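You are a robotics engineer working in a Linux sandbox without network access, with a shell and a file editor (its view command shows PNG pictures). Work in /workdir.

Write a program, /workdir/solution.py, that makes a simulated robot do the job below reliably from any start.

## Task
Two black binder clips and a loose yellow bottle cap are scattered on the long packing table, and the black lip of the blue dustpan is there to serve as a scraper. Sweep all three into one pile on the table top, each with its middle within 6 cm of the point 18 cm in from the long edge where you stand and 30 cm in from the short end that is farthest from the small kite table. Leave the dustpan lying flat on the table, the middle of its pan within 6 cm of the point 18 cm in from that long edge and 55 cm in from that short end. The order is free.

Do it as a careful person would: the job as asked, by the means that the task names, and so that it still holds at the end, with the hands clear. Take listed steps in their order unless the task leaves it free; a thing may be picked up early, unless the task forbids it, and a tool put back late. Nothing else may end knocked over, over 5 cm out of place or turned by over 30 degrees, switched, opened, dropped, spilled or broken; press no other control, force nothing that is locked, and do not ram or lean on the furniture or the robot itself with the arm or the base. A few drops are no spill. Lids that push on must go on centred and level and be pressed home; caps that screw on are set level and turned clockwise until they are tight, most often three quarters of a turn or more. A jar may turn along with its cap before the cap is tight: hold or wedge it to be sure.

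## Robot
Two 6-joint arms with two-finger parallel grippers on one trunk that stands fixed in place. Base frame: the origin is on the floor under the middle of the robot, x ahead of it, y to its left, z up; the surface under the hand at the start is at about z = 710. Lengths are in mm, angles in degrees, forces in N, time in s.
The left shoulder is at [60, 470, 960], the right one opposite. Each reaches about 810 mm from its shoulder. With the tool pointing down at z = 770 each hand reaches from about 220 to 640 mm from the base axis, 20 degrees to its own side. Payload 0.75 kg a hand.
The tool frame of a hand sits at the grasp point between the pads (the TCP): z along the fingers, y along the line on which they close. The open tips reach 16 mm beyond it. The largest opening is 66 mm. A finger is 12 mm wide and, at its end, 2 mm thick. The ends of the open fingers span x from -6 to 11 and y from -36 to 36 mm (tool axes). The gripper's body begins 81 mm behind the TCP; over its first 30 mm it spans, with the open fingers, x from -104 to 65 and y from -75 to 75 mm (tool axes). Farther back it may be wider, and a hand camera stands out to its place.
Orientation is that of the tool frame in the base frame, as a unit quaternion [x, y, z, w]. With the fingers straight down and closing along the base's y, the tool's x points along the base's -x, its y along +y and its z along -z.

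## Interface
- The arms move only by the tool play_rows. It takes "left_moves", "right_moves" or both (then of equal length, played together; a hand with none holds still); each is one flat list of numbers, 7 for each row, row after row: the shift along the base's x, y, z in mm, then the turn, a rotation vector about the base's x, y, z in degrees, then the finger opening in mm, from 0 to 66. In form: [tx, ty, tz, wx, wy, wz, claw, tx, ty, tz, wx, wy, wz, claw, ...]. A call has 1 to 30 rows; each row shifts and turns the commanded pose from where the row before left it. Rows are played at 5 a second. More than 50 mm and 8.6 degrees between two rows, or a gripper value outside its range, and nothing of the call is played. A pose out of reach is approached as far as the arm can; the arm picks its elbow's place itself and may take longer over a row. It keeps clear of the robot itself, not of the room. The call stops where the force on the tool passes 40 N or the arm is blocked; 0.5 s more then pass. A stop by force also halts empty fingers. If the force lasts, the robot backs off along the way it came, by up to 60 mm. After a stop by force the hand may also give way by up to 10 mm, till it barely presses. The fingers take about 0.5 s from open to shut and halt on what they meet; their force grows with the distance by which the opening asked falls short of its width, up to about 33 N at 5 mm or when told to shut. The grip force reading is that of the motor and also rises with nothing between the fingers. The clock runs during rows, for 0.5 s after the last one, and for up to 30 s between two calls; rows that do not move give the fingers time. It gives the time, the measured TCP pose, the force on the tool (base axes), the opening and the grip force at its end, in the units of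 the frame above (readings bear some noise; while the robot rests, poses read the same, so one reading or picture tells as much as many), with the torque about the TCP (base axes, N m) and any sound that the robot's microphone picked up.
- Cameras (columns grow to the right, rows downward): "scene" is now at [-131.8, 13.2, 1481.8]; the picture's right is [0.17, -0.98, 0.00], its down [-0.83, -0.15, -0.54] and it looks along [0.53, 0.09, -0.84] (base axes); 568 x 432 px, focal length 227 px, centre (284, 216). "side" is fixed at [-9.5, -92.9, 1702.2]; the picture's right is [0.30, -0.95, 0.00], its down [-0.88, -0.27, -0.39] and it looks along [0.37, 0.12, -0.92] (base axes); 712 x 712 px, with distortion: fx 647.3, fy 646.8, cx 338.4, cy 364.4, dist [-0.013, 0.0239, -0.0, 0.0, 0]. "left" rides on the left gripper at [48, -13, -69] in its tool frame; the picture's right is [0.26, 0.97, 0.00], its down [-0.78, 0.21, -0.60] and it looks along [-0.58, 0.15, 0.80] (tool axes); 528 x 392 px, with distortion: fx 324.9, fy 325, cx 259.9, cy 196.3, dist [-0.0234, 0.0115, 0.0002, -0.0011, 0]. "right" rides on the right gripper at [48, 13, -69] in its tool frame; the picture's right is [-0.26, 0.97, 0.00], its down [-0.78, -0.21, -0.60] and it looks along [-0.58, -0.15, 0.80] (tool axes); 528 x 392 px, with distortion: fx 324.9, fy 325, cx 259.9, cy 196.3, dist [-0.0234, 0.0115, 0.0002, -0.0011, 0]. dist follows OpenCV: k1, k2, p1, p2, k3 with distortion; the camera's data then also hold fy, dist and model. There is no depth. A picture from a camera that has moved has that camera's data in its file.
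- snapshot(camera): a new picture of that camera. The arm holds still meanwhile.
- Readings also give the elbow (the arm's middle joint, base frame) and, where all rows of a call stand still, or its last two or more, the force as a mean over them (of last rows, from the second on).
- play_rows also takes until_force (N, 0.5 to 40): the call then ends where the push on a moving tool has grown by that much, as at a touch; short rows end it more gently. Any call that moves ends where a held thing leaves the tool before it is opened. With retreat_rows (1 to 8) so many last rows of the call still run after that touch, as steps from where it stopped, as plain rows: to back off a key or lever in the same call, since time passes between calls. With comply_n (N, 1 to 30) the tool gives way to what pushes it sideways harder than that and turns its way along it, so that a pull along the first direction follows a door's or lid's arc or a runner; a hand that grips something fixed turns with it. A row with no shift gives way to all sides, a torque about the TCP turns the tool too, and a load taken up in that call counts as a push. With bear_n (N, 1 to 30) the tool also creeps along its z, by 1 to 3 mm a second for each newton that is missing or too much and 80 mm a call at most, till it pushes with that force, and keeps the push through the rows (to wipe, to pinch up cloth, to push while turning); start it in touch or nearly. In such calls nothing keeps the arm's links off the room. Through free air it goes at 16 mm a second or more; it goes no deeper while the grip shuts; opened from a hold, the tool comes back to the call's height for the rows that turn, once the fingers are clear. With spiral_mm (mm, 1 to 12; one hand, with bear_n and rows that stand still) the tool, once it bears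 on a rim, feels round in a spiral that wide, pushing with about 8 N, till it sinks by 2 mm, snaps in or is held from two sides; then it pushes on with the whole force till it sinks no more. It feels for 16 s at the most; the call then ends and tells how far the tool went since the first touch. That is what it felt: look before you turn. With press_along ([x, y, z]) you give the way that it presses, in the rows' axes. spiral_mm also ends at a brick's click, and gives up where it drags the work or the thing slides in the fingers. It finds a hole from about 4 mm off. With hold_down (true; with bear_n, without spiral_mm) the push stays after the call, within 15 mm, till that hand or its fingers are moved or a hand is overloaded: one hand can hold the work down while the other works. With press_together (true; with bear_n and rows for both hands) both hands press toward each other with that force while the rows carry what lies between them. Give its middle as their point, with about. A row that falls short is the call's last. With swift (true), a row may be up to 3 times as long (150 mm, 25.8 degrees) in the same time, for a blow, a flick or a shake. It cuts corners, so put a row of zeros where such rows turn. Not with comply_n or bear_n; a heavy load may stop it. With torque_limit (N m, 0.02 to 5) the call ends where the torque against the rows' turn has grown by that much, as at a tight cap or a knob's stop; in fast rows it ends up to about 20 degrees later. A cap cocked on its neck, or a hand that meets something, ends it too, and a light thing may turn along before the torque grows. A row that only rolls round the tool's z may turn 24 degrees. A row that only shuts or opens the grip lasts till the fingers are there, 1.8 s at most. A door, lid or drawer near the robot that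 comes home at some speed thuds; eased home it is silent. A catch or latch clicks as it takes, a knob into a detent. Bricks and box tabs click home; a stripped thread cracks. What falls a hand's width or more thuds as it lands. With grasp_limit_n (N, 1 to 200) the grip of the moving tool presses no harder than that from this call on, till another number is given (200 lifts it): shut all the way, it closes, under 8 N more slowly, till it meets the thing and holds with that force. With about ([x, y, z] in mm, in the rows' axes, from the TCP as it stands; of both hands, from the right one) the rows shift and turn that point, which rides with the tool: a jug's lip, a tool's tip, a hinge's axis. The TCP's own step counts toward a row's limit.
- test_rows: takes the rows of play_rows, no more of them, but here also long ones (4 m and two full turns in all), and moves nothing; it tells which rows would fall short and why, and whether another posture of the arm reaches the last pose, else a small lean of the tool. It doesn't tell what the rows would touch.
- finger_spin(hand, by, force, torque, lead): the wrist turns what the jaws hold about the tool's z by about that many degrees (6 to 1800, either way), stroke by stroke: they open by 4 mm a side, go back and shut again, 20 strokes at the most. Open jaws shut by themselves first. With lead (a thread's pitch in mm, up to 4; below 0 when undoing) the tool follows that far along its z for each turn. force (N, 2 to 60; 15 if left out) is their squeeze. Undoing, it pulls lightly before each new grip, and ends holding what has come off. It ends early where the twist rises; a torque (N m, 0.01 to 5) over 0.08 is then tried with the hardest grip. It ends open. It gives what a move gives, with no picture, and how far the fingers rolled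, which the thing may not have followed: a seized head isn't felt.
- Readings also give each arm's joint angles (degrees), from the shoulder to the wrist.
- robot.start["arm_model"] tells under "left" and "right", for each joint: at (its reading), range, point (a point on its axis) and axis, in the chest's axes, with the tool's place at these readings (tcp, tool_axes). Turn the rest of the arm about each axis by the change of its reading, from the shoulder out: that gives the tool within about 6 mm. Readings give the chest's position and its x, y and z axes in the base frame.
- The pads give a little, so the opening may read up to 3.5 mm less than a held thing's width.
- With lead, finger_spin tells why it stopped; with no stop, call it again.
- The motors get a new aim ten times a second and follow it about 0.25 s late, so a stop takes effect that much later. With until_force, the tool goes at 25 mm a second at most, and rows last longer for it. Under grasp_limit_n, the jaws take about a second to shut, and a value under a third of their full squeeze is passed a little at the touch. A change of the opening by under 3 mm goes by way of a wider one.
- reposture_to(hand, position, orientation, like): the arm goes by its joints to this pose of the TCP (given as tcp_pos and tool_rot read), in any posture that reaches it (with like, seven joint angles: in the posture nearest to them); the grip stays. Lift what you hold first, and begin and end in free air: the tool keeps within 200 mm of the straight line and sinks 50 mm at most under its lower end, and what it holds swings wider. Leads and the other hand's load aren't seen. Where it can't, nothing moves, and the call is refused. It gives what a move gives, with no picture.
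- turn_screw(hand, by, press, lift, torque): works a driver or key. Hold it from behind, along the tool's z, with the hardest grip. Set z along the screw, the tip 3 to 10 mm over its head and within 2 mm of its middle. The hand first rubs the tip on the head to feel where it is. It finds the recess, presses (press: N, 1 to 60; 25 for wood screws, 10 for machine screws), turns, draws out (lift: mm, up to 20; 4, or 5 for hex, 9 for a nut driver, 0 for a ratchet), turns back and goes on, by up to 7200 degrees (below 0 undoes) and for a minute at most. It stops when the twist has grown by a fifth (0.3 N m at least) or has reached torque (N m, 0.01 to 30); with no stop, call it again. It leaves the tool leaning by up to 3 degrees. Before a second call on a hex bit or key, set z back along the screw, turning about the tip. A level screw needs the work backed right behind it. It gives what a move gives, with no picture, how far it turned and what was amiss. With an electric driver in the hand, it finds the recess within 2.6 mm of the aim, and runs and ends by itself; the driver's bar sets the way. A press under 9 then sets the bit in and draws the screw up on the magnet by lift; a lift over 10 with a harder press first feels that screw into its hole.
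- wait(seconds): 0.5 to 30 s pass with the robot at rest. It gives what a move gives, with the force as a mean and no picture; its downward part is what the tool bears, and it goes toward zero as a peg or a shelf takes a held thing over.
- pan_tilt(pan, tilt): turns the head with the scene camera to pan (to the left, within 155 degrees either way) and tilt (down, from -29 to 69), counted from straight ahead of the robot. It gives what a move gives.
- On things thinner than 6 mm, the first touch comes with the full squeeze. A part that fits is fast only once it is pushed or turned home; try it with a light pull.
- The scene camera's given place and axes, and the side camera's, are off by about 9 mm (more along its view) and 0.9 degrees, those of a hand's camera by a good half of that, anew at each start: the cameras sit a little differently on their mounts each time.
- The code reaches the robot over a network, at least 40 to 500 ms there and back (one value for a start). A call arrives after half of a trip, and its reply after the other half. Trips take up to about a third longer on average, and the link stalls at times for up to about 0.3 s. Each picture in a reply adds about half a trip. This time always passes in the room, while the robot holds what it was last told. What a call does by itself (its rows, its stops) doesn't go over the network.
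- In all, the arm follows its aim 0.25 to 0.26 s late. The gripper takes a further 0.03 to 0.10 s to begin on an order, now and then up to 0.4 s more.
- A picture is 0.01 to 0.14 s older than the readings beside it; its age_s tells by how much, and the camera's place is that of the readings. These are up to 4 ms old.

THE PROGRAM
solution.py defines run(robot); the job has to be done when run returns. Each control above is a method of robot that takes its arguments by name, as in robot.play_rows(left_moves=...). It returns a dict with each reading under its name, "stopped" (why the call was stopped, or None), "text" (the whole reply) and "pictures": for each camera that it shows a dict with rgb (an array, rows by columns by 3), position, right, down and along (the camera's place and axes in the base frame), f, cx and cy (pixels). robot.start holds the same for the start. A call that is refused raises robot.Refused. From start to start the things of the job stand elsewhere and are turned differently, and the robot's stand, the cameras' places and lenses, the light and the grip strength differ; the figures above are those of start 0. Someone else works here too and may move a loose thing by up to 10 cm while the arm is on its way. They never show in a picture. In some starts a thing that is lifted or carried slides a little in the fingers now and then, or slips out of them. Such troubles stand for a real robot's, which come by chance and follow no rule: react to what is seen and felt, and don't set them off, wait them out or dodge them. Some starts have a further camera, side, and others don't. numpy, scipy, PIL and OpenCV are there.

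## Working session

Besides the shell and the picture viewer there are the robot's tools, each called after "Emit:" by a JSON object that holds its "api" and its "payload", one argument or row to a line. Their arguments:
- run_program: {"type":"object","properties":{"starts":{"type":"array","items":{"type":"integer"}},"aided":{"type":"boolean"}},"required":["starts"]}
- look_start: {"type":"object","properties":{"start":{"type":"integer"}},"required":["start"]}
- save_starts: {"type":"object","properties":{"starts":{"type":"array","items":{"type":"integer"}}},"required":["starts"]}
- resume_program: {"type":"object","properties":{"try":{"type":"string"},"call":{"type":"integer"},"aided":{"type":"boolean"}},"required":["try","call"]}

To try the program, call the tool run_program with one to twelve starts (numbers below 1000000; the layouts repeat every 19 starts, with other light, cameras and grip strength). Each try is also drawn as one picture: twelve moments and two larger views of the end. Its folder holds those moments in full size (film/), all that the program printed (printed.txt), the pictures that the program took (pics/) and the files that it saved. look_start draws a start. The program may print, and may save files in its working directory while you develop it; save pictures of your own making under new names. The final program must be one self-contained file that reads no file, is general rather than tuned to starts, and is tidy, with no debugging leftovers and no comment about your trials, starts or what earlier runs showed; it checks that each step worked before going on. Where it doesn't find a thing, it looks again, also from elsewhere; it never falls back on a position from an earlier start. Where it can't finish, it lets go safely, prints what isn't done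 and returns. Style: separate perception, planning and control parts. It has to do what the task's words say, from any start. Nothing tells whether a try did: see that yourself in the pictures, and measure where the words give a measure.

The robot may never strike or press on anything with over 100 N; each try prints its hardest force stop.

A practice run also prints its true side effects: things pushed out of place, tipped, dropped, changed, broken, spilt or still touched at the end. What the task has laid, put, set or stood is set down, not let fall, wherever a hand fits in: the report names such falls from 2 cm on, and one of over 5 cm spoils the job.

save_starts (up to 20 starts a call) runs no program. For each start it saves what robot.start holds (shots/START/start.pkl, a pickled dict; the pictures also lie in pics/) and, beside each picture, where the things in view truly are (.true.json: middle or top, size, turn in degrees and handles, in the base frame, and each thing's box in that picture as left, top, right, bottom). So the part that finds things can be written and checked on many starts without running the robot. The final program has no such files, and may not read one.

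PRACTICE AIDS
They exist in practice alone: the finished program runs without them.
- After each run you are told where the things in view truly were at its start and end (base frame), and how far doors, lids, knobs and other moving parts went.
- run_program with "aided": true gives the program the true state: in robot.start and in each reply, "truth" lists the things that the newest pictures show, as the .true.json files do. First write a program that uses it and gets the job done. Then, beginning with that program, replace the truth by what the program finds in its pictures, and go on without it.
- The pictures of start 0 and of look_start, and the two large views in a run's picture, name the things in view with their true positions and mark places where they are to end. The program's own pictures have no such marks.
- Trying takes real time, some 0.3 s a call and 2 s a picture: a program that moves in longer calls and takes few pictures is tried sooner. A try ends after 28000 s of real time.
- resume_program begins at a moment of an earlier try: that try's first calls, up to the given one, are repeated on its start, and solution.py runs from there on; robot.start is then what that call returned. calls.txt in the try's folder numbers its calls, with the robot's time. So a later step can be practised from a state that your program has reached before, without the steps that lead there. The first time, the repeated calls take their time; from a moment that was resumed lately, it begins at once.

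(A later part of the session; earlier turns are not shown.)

View /workdir/pics/tool_over_pan.png

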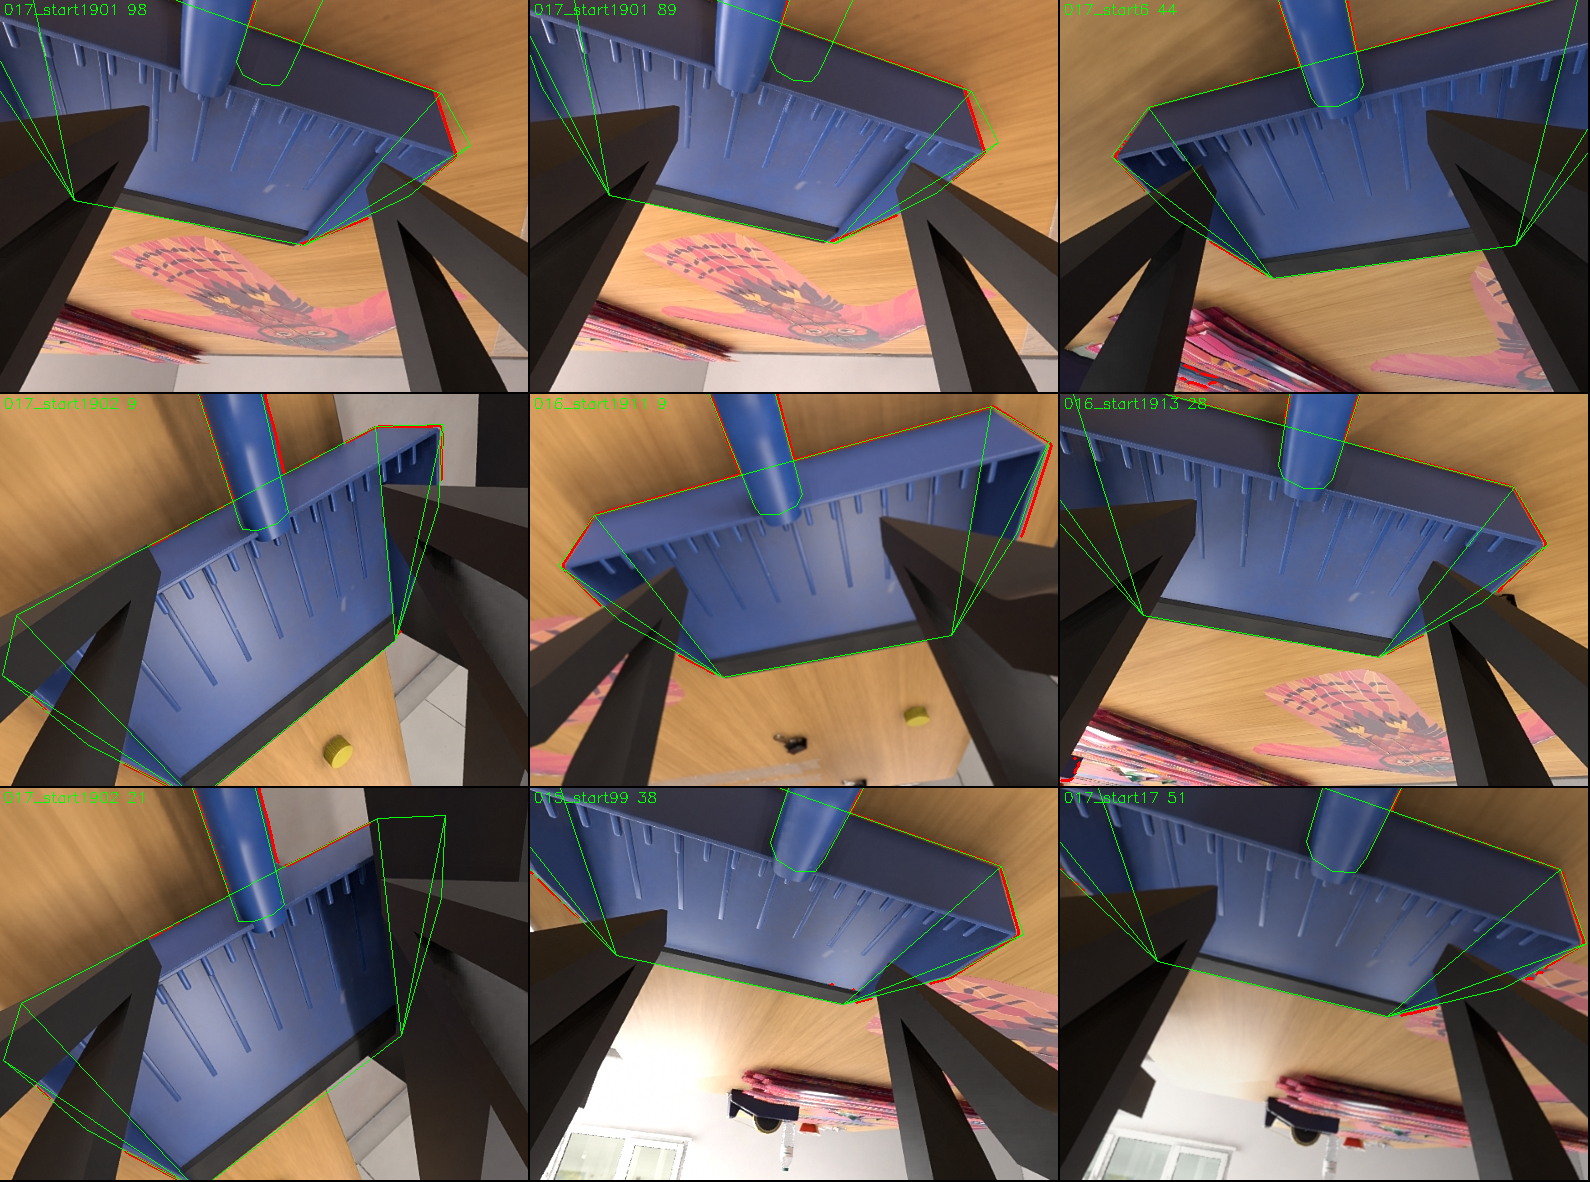

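```bash
cd /workdir && ls && ls dev runs | head -150 && wc -l src/* && cat src/00_head.py src/10_perception.py
```

```text
dev
pics
runs
shots
solution.py
src
start0
dev:
base.py
build.sh
cal.py
d1.py
data.py
ed.py
ends.py
feat.npy
fing.py
fits
fs.py
harvest.py
ident.py
ident2.py
ident3.py
lay.py
lay.txt
mkset.py
mont.py
moved.py
ov.py
panfit.py
seq.py
set.pkl
short.py
shove.py
show.sh
sim.py
sol.py
src_v1
src_v2
src_v3
strokes.py
t.py
t1.py
t2.py
t3.py
t4.py
t5.py
tf.py
tl.py
tp.py
util.py
v0.py
v1.py
worlds.pkl
wrap.py

runs:
002_start5
003_start5
004_start11
004_start24
004_start5
005_start5
006_start24
006_start43
006_start5
007_start24
008_start24
009_start100
009_start101
009_start102
009_start103
009_start104
009_start95
009_start96
009_start97
009_start98
009_start99
010_start105
010_start106
010_start107
010_start108
010_start109
010_start110
010_start111
010_start112
010_start113
011_start0
011_start2
012_start0
012_start17
012_start2
012_start7
013_start1
013_start10
013_start12
013_start16
013_start17
013_start3
013_start4
013_start6
013_start8
013_start9
014_start1
014_start10
014_start11
014_start13
014_start14
014_start15
014_start16
014_start17
014_start18
014_start3
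014_start5
014_start7
015_start100
015_start102
015_start107
015_start111
015_start112
015_start12
015_start16
015_start17
015_start4
015_start5
015_start7
015_start99
016_start1900
016_start1901
016_start1902
016_start1903
016_start1906
016_start1908
016_start1909
016_start1910
016_start1911
016_start1913
016_start1914
016_start1918
017_start0
017_start17
017_start1901
017_start1902
017_start1914
017_start4
017_start6
017_start7
  159 src/00_head.py
  465 src/10_perception.py
  575 src/20_planning.py
  158 src/30_control.py
  341 src/40_job.py
 1698 total
"""Sweep two binder clips and a bottle cap into a pile with a dustpan's lip.

The dustpan is pinched at the root of its handle. That pinch acts as a hinge:
in the air the pan hangs lip down with its handle resting against the hand, and
on the table the lip bears only the pan's own weight. The lip either pushes a
thing ahead of the pan or draws it back toward the hand. Where one arm cannot
reach, it lays the pan down for the other.

Parts: geometry, perception, planning, control, and the job that joins them.
Lengths are in mm and angles in degrees, in the base frame unless noted.
"""
import copy
import itertools
from dataclasses import dataclass, replace

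import cv2
import numpy as np
from scipy import ndimage
from scipy.optimize import least_squares
from scipy.spatial.transform import Rotation

# =============================================================================
# Geometry
# =============================================================================

# The task: places are (in from the long edge, in from the short end).
TABLE_Z = 710.0
PILE_PLACE = (180.0, 300.0)
PAN_PLACE = (180.0, 550.0)
LITTER = ("cap", "clip", "clip")
LITTER_Z = TABLE_Z + 8.0

# The robot.
HANDS = ("left", "right")
SIDE = {"left": 1.0, "right": -1.0}
OTHER = {"left": "right", "right": "left"}
SHOULDER = {hand: np.array([60.0, 470.0 * SIDE[hand], 960.0]) for hand in HANDS}
UPPER_ARM, FOREARM, WRIST_TO_TCP = 306.0, 300.0, 200.0
PLATE_FRONT, PLATE_BACK, PLATE_HALF_WIDTH = 169.3, -233.6, 580.5
PLATE_TOP, PLATE_BOTTOM = 850.5, 800.0
TOOL_DOWN = np.diag([-1.0, 1.0, -1.0])
HAND_CAMERA = np.array([55.0, 0.0, -82.0])      # black, and of a clip's size
OPEN = 66.0
OPEN_FINGER = np.array([[-2.3, 33, 16.7], [7.9, 33, 16.7], [-8.3, 33, -15],
                        [14.8, 33, -15], [-8.3, 46, -15], [14.8, 46, -15]])

# The dustpan, in its own frame: the origin is the middle of the lip's edge and
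# x runs from the handle to the lip.
PAN_HALF_WIDTH, PAN_DEPTH, PAN_HEIGHT, PAN_LENGTH = 121.5, 215.5, 48.0, 341.0
LIP_DEPTH = 45.0
PAN_MIDDLE = np.array([-118.0, 0.0, 0.0])
GRIP = np.array([-234.0, 0.0, 41.0])

UP = np.array([0.0, 0.0, 1.0])


def wrap(angle):
    return (angle + 180.0) % 360.0 - 180.0


def length(vectors):
    return np.linalg.norm(vectors, axis=-1)


def bearing(vectors):
    return np.degrees(np.arctan2(vectors[..., 1], vectors[..., 0]))


def heading(angle):
    """Unit vectors in the table's plane."""
    angle = np.radians(angle)
    return np.stack([np.cos(angle), np.sin(angle)], axis=-1)


def at_height(xy, z):
    xy = np.asarray(xy, float)
    z = np.broadcast_to(z, xy.shape[:-1])
    return np.concatenate([xy, z[..., None]], axis=-1)


def turn(axis, angle):
    """Rotation matrices about "x", "y" or "z"."""
    k = "xyz".index(axis)
    i, j = (k + 1) % 3, (k + 2) % 3
    angle = np.radians(angle)
    matrix = np.zeros(np.shape(angle) + (3, 3))
    matrix[..., k, k] = 1.0
    matrix[..., i, i] = matrix[..., j, j] = np.cos(angle)
    matrix[..., j, i] = np.sin(angle)
    matrix[..., i, j] = -np.sin(angle)
    return matrix


def from_rotvec(vector):
    return Rotation.from_rotvec(np.array(vector, float), degrees=True).as_matrix()


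def to_rotvec(matrix):
    return Rotation.from_matrix(matrix).as_rotvec(degrees=True)


class Batch:
    """A record whose fields may be arrays over many alternatives; indexing picks from them."""

    def __getitem__(self, index):
        return type(self)(*(field[index] for field in vars(self).values()))


@dataclass
class Pose(Batch):
    pos: np.ndarray
    rot: np.ndarray

    def point(self, local):
        return self.pos + self.rot @ np.asarray(local, float)

    def points(self, local):
        return self.pos[..., None, :] + local @ np.swapaxes(self.rot, -1, -2)

    def nudged(self, shift, rotvec, pivot):
        """This pose turned about a point and then shifted."""
        rot = from_rotvec(rotvec)
        return Pose(pivot + shift + rot @ (self.pos - pivot), rot @ self.rot)

    @property
    def yaw(self):
        """Where the lip points, both for the pan and for a tool that holds it."""
        return wrap(bearing(self.rot[..., 1]) - 90.0)


def raised(pose, height):
    return Pose(pose.pos + height * UP, pose.rot)


def pan_pose(lip, yaw, pitch=0.0, lift=0.0, bank=0.0):
    """The pan with the lower end of its lip `lift` above the table."""
    height = TABLE_Z + lift + PAN_HALF_WIDTH * np.abs(np.sin(np.radians(bank)))
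    return Pose(at_height(lip, height), turn("z", yaw) @ turn("x", bank) @ turn("y", pitch))


@dataclass
class Table:
    """The table's near corner on the robot's left, away from the kite table."""
    corner: np.ndarray
    yaw: float

    def place(self, from_edge, from_end):
        return self.corner + from_edge * heading(self.yaw) + from_end * heading(self.yaw - 90)

    def from_edge(self, xy):
        return (xy - self.corner) @ heading(self.yaw)

    def from_end(self, xy):
        return (xy - self.corner) @ heading(self.yaw - 90)

    def inset(self, xy):
        return np.minimum(self.from_edge(xy), self.from_end(xy))


# =============================================================================
# Perception
# =============================================================================

EDGE_BEVEL = 5.0
FARTHEST_LITTER = 720.0     # no lip gets behind a thing that lies farther ahead
MAP_CELL = 2.0
MAP_ORIGIN = np.array([60.0, -760.0])
MAP_XY = MAP_ORIGIN + MAP_CELL * np.moveaxis(np.indices((400, 720)), 0, -1)


class View:
    """An undistorted picture with its camera's pose and its colour features."""

    def __init__(self, picture, tools=()):
        axes = np.array([picture[key] for key in ("right", "down", "along")], float)
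        self.camera = Pose(np.array(picture["position"], float), axes.T)
        self.focal = np.array([picture["f"], picture.get("fy", picture["f"])], float)
        self.centre = np.array([picture["cx"], picture["cy"]], float) - 0.5
        rgb = np.asarray(picture["rgb"], np.float32)
        lens = np.diag([*self.focal, 1.0])
        lens[:2, 2] = self.centre
        dist = np.array(picture.get("dist", np.zeros(5)), float)
        maps = cv2.initUndistortRectifyMap(lens, dist, None, lens, rgb.shape[1::-1], cv2.CV_32FC1)
        rgb = cv2.remap(rgb, *maps, cv2.INTER_LINEAR, borderMode=cv2.BORDER_REPLICATE)
        red, green, blue = cv2.split(cv2.GaussianBlur(rgb, (0, 0), 0.6))

        warmth = (red - blue) / (red + blue + 20)
        tint = (green - red) / (green + red + 20)
        wood = (warmth > 0.22) & (np.abs(tint + 0.13) < 0.08) & (red > 90)

        def of_wood(feature, usual):
            return float(np.median(feature[wood])) if wood.any() else usual

        # These three are 1 on the bare table; greenness is 0 there.
        self.light = red / of_wood(red, 185.0)
        self.chroma = (red - blue) / of_wood(red - blue, 95.0)
        self.warmth = warmth / of_wood(warmth, 0.32)
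        self.greenness = tint - of_wood(tint, -0.13)
        self.blue = (warmth < -0.09) & (blue - red > 18)
        self.bluish = (warmth < 0.02) & (blue - green > 0.075 * (blue + green + 20))
        self.black = ~self.blue & (self.chroma < 0.5) & (self.light < 0.62)
        self.decoys = [tool.point(HAND_CAMERA) for tool in tools]
        self.fingers = np.zeros_like(self.black)

    def seen_from(self, camera):
        view = copy.copy(self)
        view.camera = camera
        return view

    def nudged(self, error):
        return self.seen_from(self.camera.nudged(error[:3], error[3:6], self.camera.pos))

    def project(self, points):
        local = (points - self.camera.pos) @ self.camera.rot
        return local[..., :2] / np.maximum(local[..., 2:], 1.0) * self.focal + self.centre

    def ground(self, pixels, z=TABLE_Z):
        """Where the rays through pixels meet a level plane."""
        rays = at_height((pixels - self.centre) / self.focal, 1.0) @ self.camera.rot.T
        reach = (z - self.camera.pos[2]) / np.minimum(rays[..., 2:], -1e-3)
        return self.camera.pos[:2] + rays[..., :2] * reach

    def sample(self, feature, points):
        """A feature's values at a grid of points; 0 outside the picture."""
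        pixels = self.project(points).astype(np.float32)
        return cv2.remap(feature.astype(np.float32), pixels, None, cv2.INTER_LINEAR)

    def top_view(self, feature, z=TABLE_Z):
        return self.sample(feature, at_height(MAP_XY, z))

    def shows(self, pixels):
        size = np.array(self.light.shape[::-1])
        return np.all((pixels > 3) & (pixels < size - 4), axis=-1)


def robust_fit(residuals, spread, scales, starts=None):
    """Fit corrections of a known spread about zero, ignoring ever finer outliers."""
    spread = np.array(spread, float)

    def weighted(x, scale):
        error = residuals(x) / scale
        return np.r_[np.sign(error) * np.sqrt(np.log1p(error ** 2)), x / spread]

    x = np.zeros(len(spread))
    if starts is not None:
        x = min(np.array(starts, float), key=lambda s: np.sum(weighted(s, scales[0]) ** 2))
    for scale in scales:
        x = x + spread * least_squares(lambda step: weighted(x + spread * step, scale),
                                       np.zeros(len(x)), ftol=1e-4, max_nfev=30).x
    return x


def largest_region(mask):
    labels, count = ndimage.label(mask)
    if not count:
        return mask
    return labels == 1 + np.argmax(np.bincount(labels.ravel())[1:])


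def zero_crossings(feature, where):
    """Subpixel (column, row) places within a mask where a feature changes sign."""
    found = []
    for dx, dy in ((1, 0), (0, 1)):
        there = feature[dy:, dx:]
        window = np.s_[:there.shape[0], :there.shape[1]]
        rows, cols = np.nonzero((feature[window] * there < 0) & where[window])
        share = feature[rows, cols] / (feature[rows, cols] - there[rows, cols])
        found.append(np.c_[cols + dx * share, rows + dy * share])
    return np.vstack(found)


def thinned(points, count=200):
    return points[::max(1, len(points) // count)]


def outline_distance(pixels, shapes):
    """Signed distance to the outline of several convex shapes, given by their corners."""
    distance = np.full(len(pixels), np.inf)
    for corners in shapes:
        hull = corners[cv2.convexHull(corners.astype(np.float32), returnPoints=False)[:, 0]]
        sides = np.roll(hull, -1, axis=0) - hull
        normals = sides[:, ::-1] * [1, -1] / (length(sides)[:, None] + 1e-9)
        normals = np.vstack([normals, np.eye(2), -np.eye(2)])
        distance = np.minimum(distance, (pixels @ normals.T - (hull @ normals.T).max(0)).max(1))
    return distance


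# ----------------------------------------------------------------- cameras ---

def calibrate_head(view):
    """The scene camera's true pose, from the edges of the robot's own plate."""
    rim = [(PLATE_FRONT, y, 0) for y in np.linspace(-330, 330, 40)]
    for side in (-1, 1):
        rim += [(PLATE_BACK, side * y, 180) for y in np.linspace(90, 520, 20)]
        rim += [(x, side * PLATE_HALF_WIDTH, side * 90) for x in np.linspace(-220, 160, 30)]
    places, outward = np.array(rim)[:, :2], heading(np.array(rim)[:, 2])
    error = np.zeros(6)
    for search, scales in ((45, (12, 3)), (8, (1,))):
        steps = np.arange(-search, search, 0.5)
        probes = at_height(places[:, None] + outward[:, None] * steps[:, None], PLATE_TOP)
        guess = view.nudged(error)
        rise = ndimage.gaussian_filter1d(guess.sample(view.light, probes), 4, order=1)
        pixels = guess.project(probes[np.arange(len(probes)), rise.argmax(1)])
        good = (rise.max(1) > 0.01) & view.shows(pixels)

        def residuals(x):
            offsets = view.nudged(x).ground(pixels, PLATE_TOP) - places
            return (offsets * outward).sum(1)[good]

        error = robust_fit(residuals, [6, 6, 10, 0.7, 0.7, 0.7], scales, [error])
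    return view.nudged(error).camera


def calibrate_hand(view, tool, finger_mask):
    """A hand camera's view, moved to where its open fingers show it to sit."""
    fingers = [tool.points(OPEN_FINGER * [1, side, 1]) for side in (-1, 1)]
    dark = ndimage.binary_opening(finger_mask, np.ones((5, 5)))
    pixels = zero_crossings(ndimage.gaussian_filter(dark * 1.0, 1) - 0.5, np.ones_like(dark))
    tips = view.project(np.array([finger[:2].mean(0) for finger in fingers]))
    pixels = thinned(pixels[length(pixels[:, None] - tips).min(1) < 65])

    def residuals(shift):
        return outline_distance(pixels, [view.project(f - shift) for f in fingers])

    starts = list(itertools.product(np.arange(-10, 11, 2.5), repeat=3))
    view = view.nudged(np.r_[robust_fit(residuals, [2, 2, 2], (4, 1), starts), np.zeros(3)])
    view.fingers = ndimage.binary_dilation(dark, iterations=5)
    return view


# ------------------------------------------------------------------- table ---

def table_top(view):
    """The table's surface in the top view, shaded parts included."""
    wood = (view.chroma > 0.5) | ((view.warmth > 0.85) & (view.chroma > 0.26))
    return largest_region(ndimage.binary_opening(view.top_view(wood) > 0.5, iterations=2))


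def short_end_points(view):
    """Points of the top view where the lit table top ends on the left."""
    wood = view.top_view((view.chroma > 0.45) & (view.light > 0.68)) > 0.5
    wood = largest_region(ndimage.binary_opening(wood, iterations=2))
    rows = np.flatnonzero(wood.any(1))
    cols = wood.shape[1] - 1 - wood[rows, ::-1].argmax(1)
    points = MAP_XY[rows, cols] + [0, EDGE_BEVEL]
    return points[view.shows(view.project(at_height(points, TABLE_Z)))]


def long_edge_points(view):
    """Points of the top view where the table top ends toward the robot."""
    wood = table_top(view)
    cols = np.flatnonzero(wood.any(0))
    points = MAP_XY[wood[:, cols].argmax(0), cols] - [EDGE_BEVEL, 0]
    return points[view.shows(view.project(at_height(points, TABLE_Z)))]


def straight_part(points, direction):
    """Most of the points that lie on one line running roughly in a direction."""
    best = points[:0]
    for angle in direction + np.arange(-12, 12.1, 0.5):
        across = points @ heading(angle + 90)
        together = np.abs(across[:, None] - across) < 3.0
        if len(points) and together.sum(1).max() > len(best):
            best = points[together[together.sum(1).argmax()]]
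    return best


def find_short_end(scene):
    """A table whose short end is right and whose long edge is yet to be found, or None."""
    points = straight_part(short_end_points(scene), 0.0)
    if len(points) < 50:
        return None
    slope, offset = np.polyfit(points[:, 0], points[:, 1], 1)
    return Table(np.array([0.0, offset]), float(np.degrees(np.arctan(slope))))


def register(view, table, landmarks, edge_known):
    """Correct a hand camera's view by the table's edges and by litter placed before.

    Returns the view and the table, or None where too little is seen to do so.
    """
    def pixels_of(points, z):
        return view.project(at_height(np.reshape(points, (-1, 2)), z))

    edge = straight_part(long_edge_points(view), 90.0)
    if len(edge) < 50:
        return None
    end = short_end_points(view)
    end = straight_part(end[np.abs(table.from_end(end)) < 70], 0.0)
    edge_pixels = thinned(pixels_of(edge, TABLE_Z), 12)
    end_pixels = thinned(pixels_of(end if len(end) > 40 else [], TABLE_Z), 6)
    pairs = [(seen.xy, mark.xy) for seen in find_litter(view) for mark in landmarks
             if seen.kind == mark.kind and length(seen.xy - mark.xy) < 90]
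    seen_pixels = pixels_of([seen for seen, _ in pairs], LITTER_Z)
    marks = np.reshape([mark for _, mark in pairs], (-1, 2))

    def residuals(x):
        guess = view.nudged(x)
        return np.r_[table.from_edge(guess.ground(edge_pixels)) - x[6],
                     table.from_end(guess.ground(end_pixels)),
                     np.repeat(guess.ground(seen_pixels, LITTER_Z) - marks, 4)]

    start = np.r_[np.zeros(6), 0.0 if edge_known else np.median(table.from_edge(edge))]
    spread = [6, 6, 6, 3, 3, 3, 0.1 if edge_known else 1000.0]
    x = robust_fit(residuals, spread, (25, 8, 3), [start])
    view = view.nudged(x)
    if not edge_known and not np.any(length(view.ground(seen_pixels, LITTER_Z) - marks) < 8):
        return None
    return view, Table(table.place(x[6], 0.0), table.yaw)


# ------------------------------------------------------------------ litter ---

@dataclass
class Sighting:
    kind: str
    xy: np.ndarray
    strength: float


def small_regions(mask, smallest, widest):
    """Index arrays of the top view's regions with at least an area and at most a width."""
    labels, _ = ndimage.label(mask, np.ones((3, 3)))
    for number, box in enumerate(ndimage.find_objects(labels), start=1):
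        region = labels[box] == number
        if max(region.shape) * MAP_CELL <= widest:
            rows, cols = np.nonzero(ndimage.binary_opening(region, iterations=2))
            if len(rows) * MAP_CELL ** 2 >= smallest:
                yield rows + box[0].start, cols + box[1].start


def find_litter(view, table=None):
    """The cap and the clips that stand free in a view, the surest first."""
    light, chroma, warmth, greenness, blue = (view.top_view(feature, LITTER_Z) for feature in (
        view.light, view.chroma, view.warmth, view.greenness, view.blue))
    shade = np.clip(ndimage.grey_closing(light, 35), 0.5, 1.0)
    light, chroma = light / shade, chroma / shade
    pan = ndimage.binary_dilation(ndimage.binary_opening(blue > 0.5, iterations=2), iterations=3)
    dark = ((light < 0.52) | (chroma < 0.22)) & ~pan
    wood = (chroma > 0.5) & (greenness > -0.045)

    def bareness(cells):
        """The share of bare table around a region; 0 where no litter can be."""
        xy = MAP_XY[cells].mean(0)
        if (xy[0] > FARTHEST_LITTER or (table is not None and table.inset(xy) < -10)
                or any(length(view.ground(view.project(decoy), LITTER_Z) - xy) < 42
                       for decoy in view.decoys)):
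            return 0.0
        region = np.zeros_like(wood)
        region[cells] = True
        region = ndimage.binary_dilation(region, iterations=4)
        return wood[ndimage.binary_dilation(region, iterations=4) & ~region].mean()

    caps, clips = [], []
    for cells in small_regions((greenness > 0.055) & (warmth > 0.6) & (light > 0.35), 350, 80):
        if bareness(cells) > 0.4:
            caps.append(Sighting("cap", MAP_XY[cells].mean(0), greenness[cells].sum()))
    for cells in small_regions(dark, 260, 110):
        blackness = 1 - np.percentile(light[cells], 10)
        if blackness > 0.6 and np.percentile(chroma[cells], 25) < 0.36 and bareness(cells) > 0.62:
            clips += [Sighting("clip", xy, blackness + bareness(cells))
                      for xy in clip_middles(MAP_XY[cells], view)]
    caps.sort(key=lambda seen: -seen.strength)
    clips.sort(key=lambda seen: -seen.strength)
    return caps[:1] + clips[:2]


def clip_middles(points, view):
    """The middle of a black patch, or two middles if it is too large for one clip."""
    middle = points.mean(0)
    slant = length(middle - view.camera.pos[:2]) / (view.camera.pos[2] - LITTER_Z)
    if len(points) * MAP_CELL ** 2 < 920 + 300 * slant:
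        return [middle]
    along = (points - middle) @ np.linalg.svd(points - middle, full_matrices=False)[2][0]
    return [points[along < 0].mean(0), points[along >= 0].mean(0)]


def find_clutter(scene, table, litter, pan):
    """A top view that numbers whatever else lies on the table, clear film included."""
    warmth = ndimage.gaussian_filter(scene.top_view(scene.warmth), 2)
    greenness = ndimage.gaussian_filter(scene.top_view(scene.greenness), 2)
    clutter = (warmth < 0.87) | (np.abs(greenness) > 0.04)
    plate_edge = scene.ground(scene.project(np.array([PLATE_FRONT, 0.0, PLATE_TOP])))
    clutter &= (table.inset(MAP_XY) > 16) & (MAP_XY[..., 0] > plate_edge[0] + 16)
    for thing in litter:
        clutter &= length(MAP_XY - thing.xy) > 30
    pixels = scene.project(at_height(MAP_XY[clutter], TABLE_Z))
    clutter[clutter] = outline_distance(pixels, pan_shapes(scene, pan)) > 4
    return ndimage.label(ndimage.binary_opening(clutter, np.ones((10, 10))))[0]


# ----------------------------------------------------------------- dustpan ---

def pan_solids():
    """Convex parts of the dustpan: its tray, its two side walls and its handle."""
    wall = np.array([[-PAN_DEPTH, PAN_HALF_WIDTH, PAN_HEIGHT], [-PAN_DEPTH, PAN_HALF_WIDTH - 1.5, 0],
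                     [-1, PAN_HALF_WIDTH, 0], [-164, PAN_HALF_WIDTH, PAN_HEIGHT - 2]])
    walls = [wall, wall * [1, -1, 1]]
    circle = heading(np.arange(0, 360, 45))
    handle = [np.c_[np.full(8, x), radius * circle + [0, z]] for x, radius, z in
              ((-PAN_DEPTH, 12.6, 39.2), (-325.5, 11.5, 50.3), (-PAN_LENGTH, 4.0, 50.3))]
    return [np.vstack([w[:3] for w in walls]), *walls, np.vstack(handle)]


PAN_SOLIDS = pan_solids()


def pan_shapes(view, pan):
    return [view.project(pan.points(solid)) for solid in PAN_SOLIDS]


def match_outline(view, blue, pan_at, spread, scales, starts=None):
    """Fit pan_at(x) to a blue region. Returns x and the share of its outline that agrees."""
    brightness = np.where(ndimage.binary_fill_holes(blue | view.bluish), -1, view.light - 0.62)
    near_wood = ndimage.maximum_filter(view.chroma, 7) > 0.3
    background = np.where(near_wood, view.chroma - 0.3, brightness)
    blue_outline = zero_crossings(background, ndimage.binary_dilation(blue, iterations=2) & ~view.fingers)
    if len(blue_outline) < 25:
        return np.zeros(len(spread)), 0.0
    inside = thinned(np.argwhere(blue)[:, ::-1], 60)

    def distance(pixels, x):
        return outline_distance(pixels, pan_shapes(view, pan_at(x)))

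    def fit(outline, scales, starts):
        pixels = np.vstack([inside, thinned(outline)])
        least = np.where(np.arange(len(pixels)) < len(inside), 0.0, -np.inf)
        return robust_fit(lambda x: np.maximum(distance(pixels, x), least), spread, scales, starts)

    x = fit(blue_outline, scales, starts)
    # The black lip's edge is told from other dark things by lying on the first fit.
    edges = zero_crossings(background, ndimage.maximum_filter(blue, 41))
    x = fit(edges[np.abs(distance(edges, x)) < 4 * scales[-1]], scales[-1:], [x])
    return x, float(np.mean(np.exp(-(distance(blue_outline, x) / (4 * scales[-1])) ** 2)))


def blue_on_table(scene):
    """The largest blue region over the table's near part."""
    xy = scene.ground(np.moveaxis(np.indices(scene.blue.shape)[::-1], 0, -1))
    near = np.all((xy > MAP_XY[0, 0]) & (xy < MAP_XY[-1, -1]), axis=-1)
    return largest_region(scene.blue & near)


def pan_mismatch(view, pan):
    """The pixels that speak against a pose, as a share of the pan's: wood within it, blue beside it.

    An arm in front of the pan is neither.
    """
    shapes = pan_shapes(view, pan)
    corners = np.vstack(shapes)
    pixels = np.argwhere(np.ones_like(view.blue))[:, ::-1]
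    pixels = pixels[np.all((pixels > corners.min(0) - 15) & (pixels < corners.max(0) + 15), axis=1)]
    distance = outline_distance(pixels, shapes)
    wood, blue = (mask[pixels[:, 1], pixels[:, 0]] for mask in (view.warmth > 0.7, view.blue))
    against = (wood & (distance < -1.5)) | (blue & (distance > 1.5) & (distance < 15))
    return against.sum() / max((distance < 0).sum(), 1)


def find_pan(scene):
    """The pose of the dustpan lying on the table, or None."""
    blue = blue_on_table(scene)
    if blue.sum() < 150:
        return None
    middle = scene.ground(np.argwhere(blue).mean(0)[::-1], TABLE_Z + 20)
    best, best_share = None, 0.6
    for yaw in range(0, 360, 30):
        def pan_at(x):
            return pan_pose(middle + x[:2] + 145 * heading(yaw + x[2]), wrap(yaw + x[2]))

        x, share = match_outline(scene, blue, pan_at, [40, 40, 20], (5, 0.7))
        share -= 3 * pan_mismatch(scene, pan_at(x))
        if share > best_share:
            best, best_share = pan_at(x), share
    if best is not None and pan_mismatch(scene, best) > 0.002:
        return propped_up(scene, blue, best)
    return best


def propped_up(scene, blue, flat):
    """The pose of a pan that has come to lie on a thing, from its best flat pose."""
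    def pan_at(x):
        pan = flat.nudged(at_height(x[:2], 0.0), x[2:], flat.point(PAN_MIDDLE))
        return raised(pan, TABLE_Z - pan.points(PAN_SOLIDS[0])[:, 2].min())

    starts = [[0, 0, *(4 * heading(angle)), 0] for angle in range(0, 360, 45)]
    fits = [match_outline(scene, blue, pan_at, [15, 15, 3, 3, 3], (2, 0.7), [x]) for x in starts]
    return pan_at(max(fits, key=lambda fit: fit[1])[0])


def tool_over_pan(view, tool, pan):
    """The true pose of a hand, read as `tool`, whose camera looks down on the pan; or None."""
    def pan_at(x):
        return pan.nudged(-x[:3], -x[3:], tool.pos + x[:3])

    blue = ndimage.binary_opening(view.blue | view.bluish, iterations=2)
    blue = ndimage.binary_propagation(view.blue & blue, mask=blue)
    blue &= largest_region(blue | view.fingers)
    x, share = match_outline(view, blue, pan_at, [3, 3, 3, 1.5, 1.5, 1.5], (20, 5, 1.2))
    believable = share > 0.55 and length(x[:3]) < 20 and length(x[3:]) < 16
    return tool.nudged(x[:3], x[3:], tool.pos) if believable else None


def held_pan_error(scene, pan):
    """How the held pan differs from where it is thought to hang, or None if it is not seen.

    Returns a shift, a turn about the grip, and a further swing about the hinge.
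    """
    grip = pan.point(GRIP)

    def parts(x):
        return x[:3], pan.rot @ [x[3], 0, x[4]], x[5]

    def pan_at(x):
        shift, rotvec, swing = parts(x)
        return pan.nudged(0, pan.rot[:, 1] * swing, grip).nudged(shift, rotvec, grip)

    blue = scene.blue.copy()
    blue[blue] = outline_distance(np.argwhere(blue)[:, ::-1], pan_shapes(scene, pan)) < 35
    starts = [[0, 0, 0, roll, 0, swing] for roll in (-10, 0, 10) for swing in range(-20, 41, 5)]
    spread = [3.5, 3.5, 3, 1.2, 1.2, 6]
    x, share = match_outline(scene, largest_region(blue), pan_at, spread, (4, 0.7), starts)
    return parts(x) if share > 0.6 else None
```

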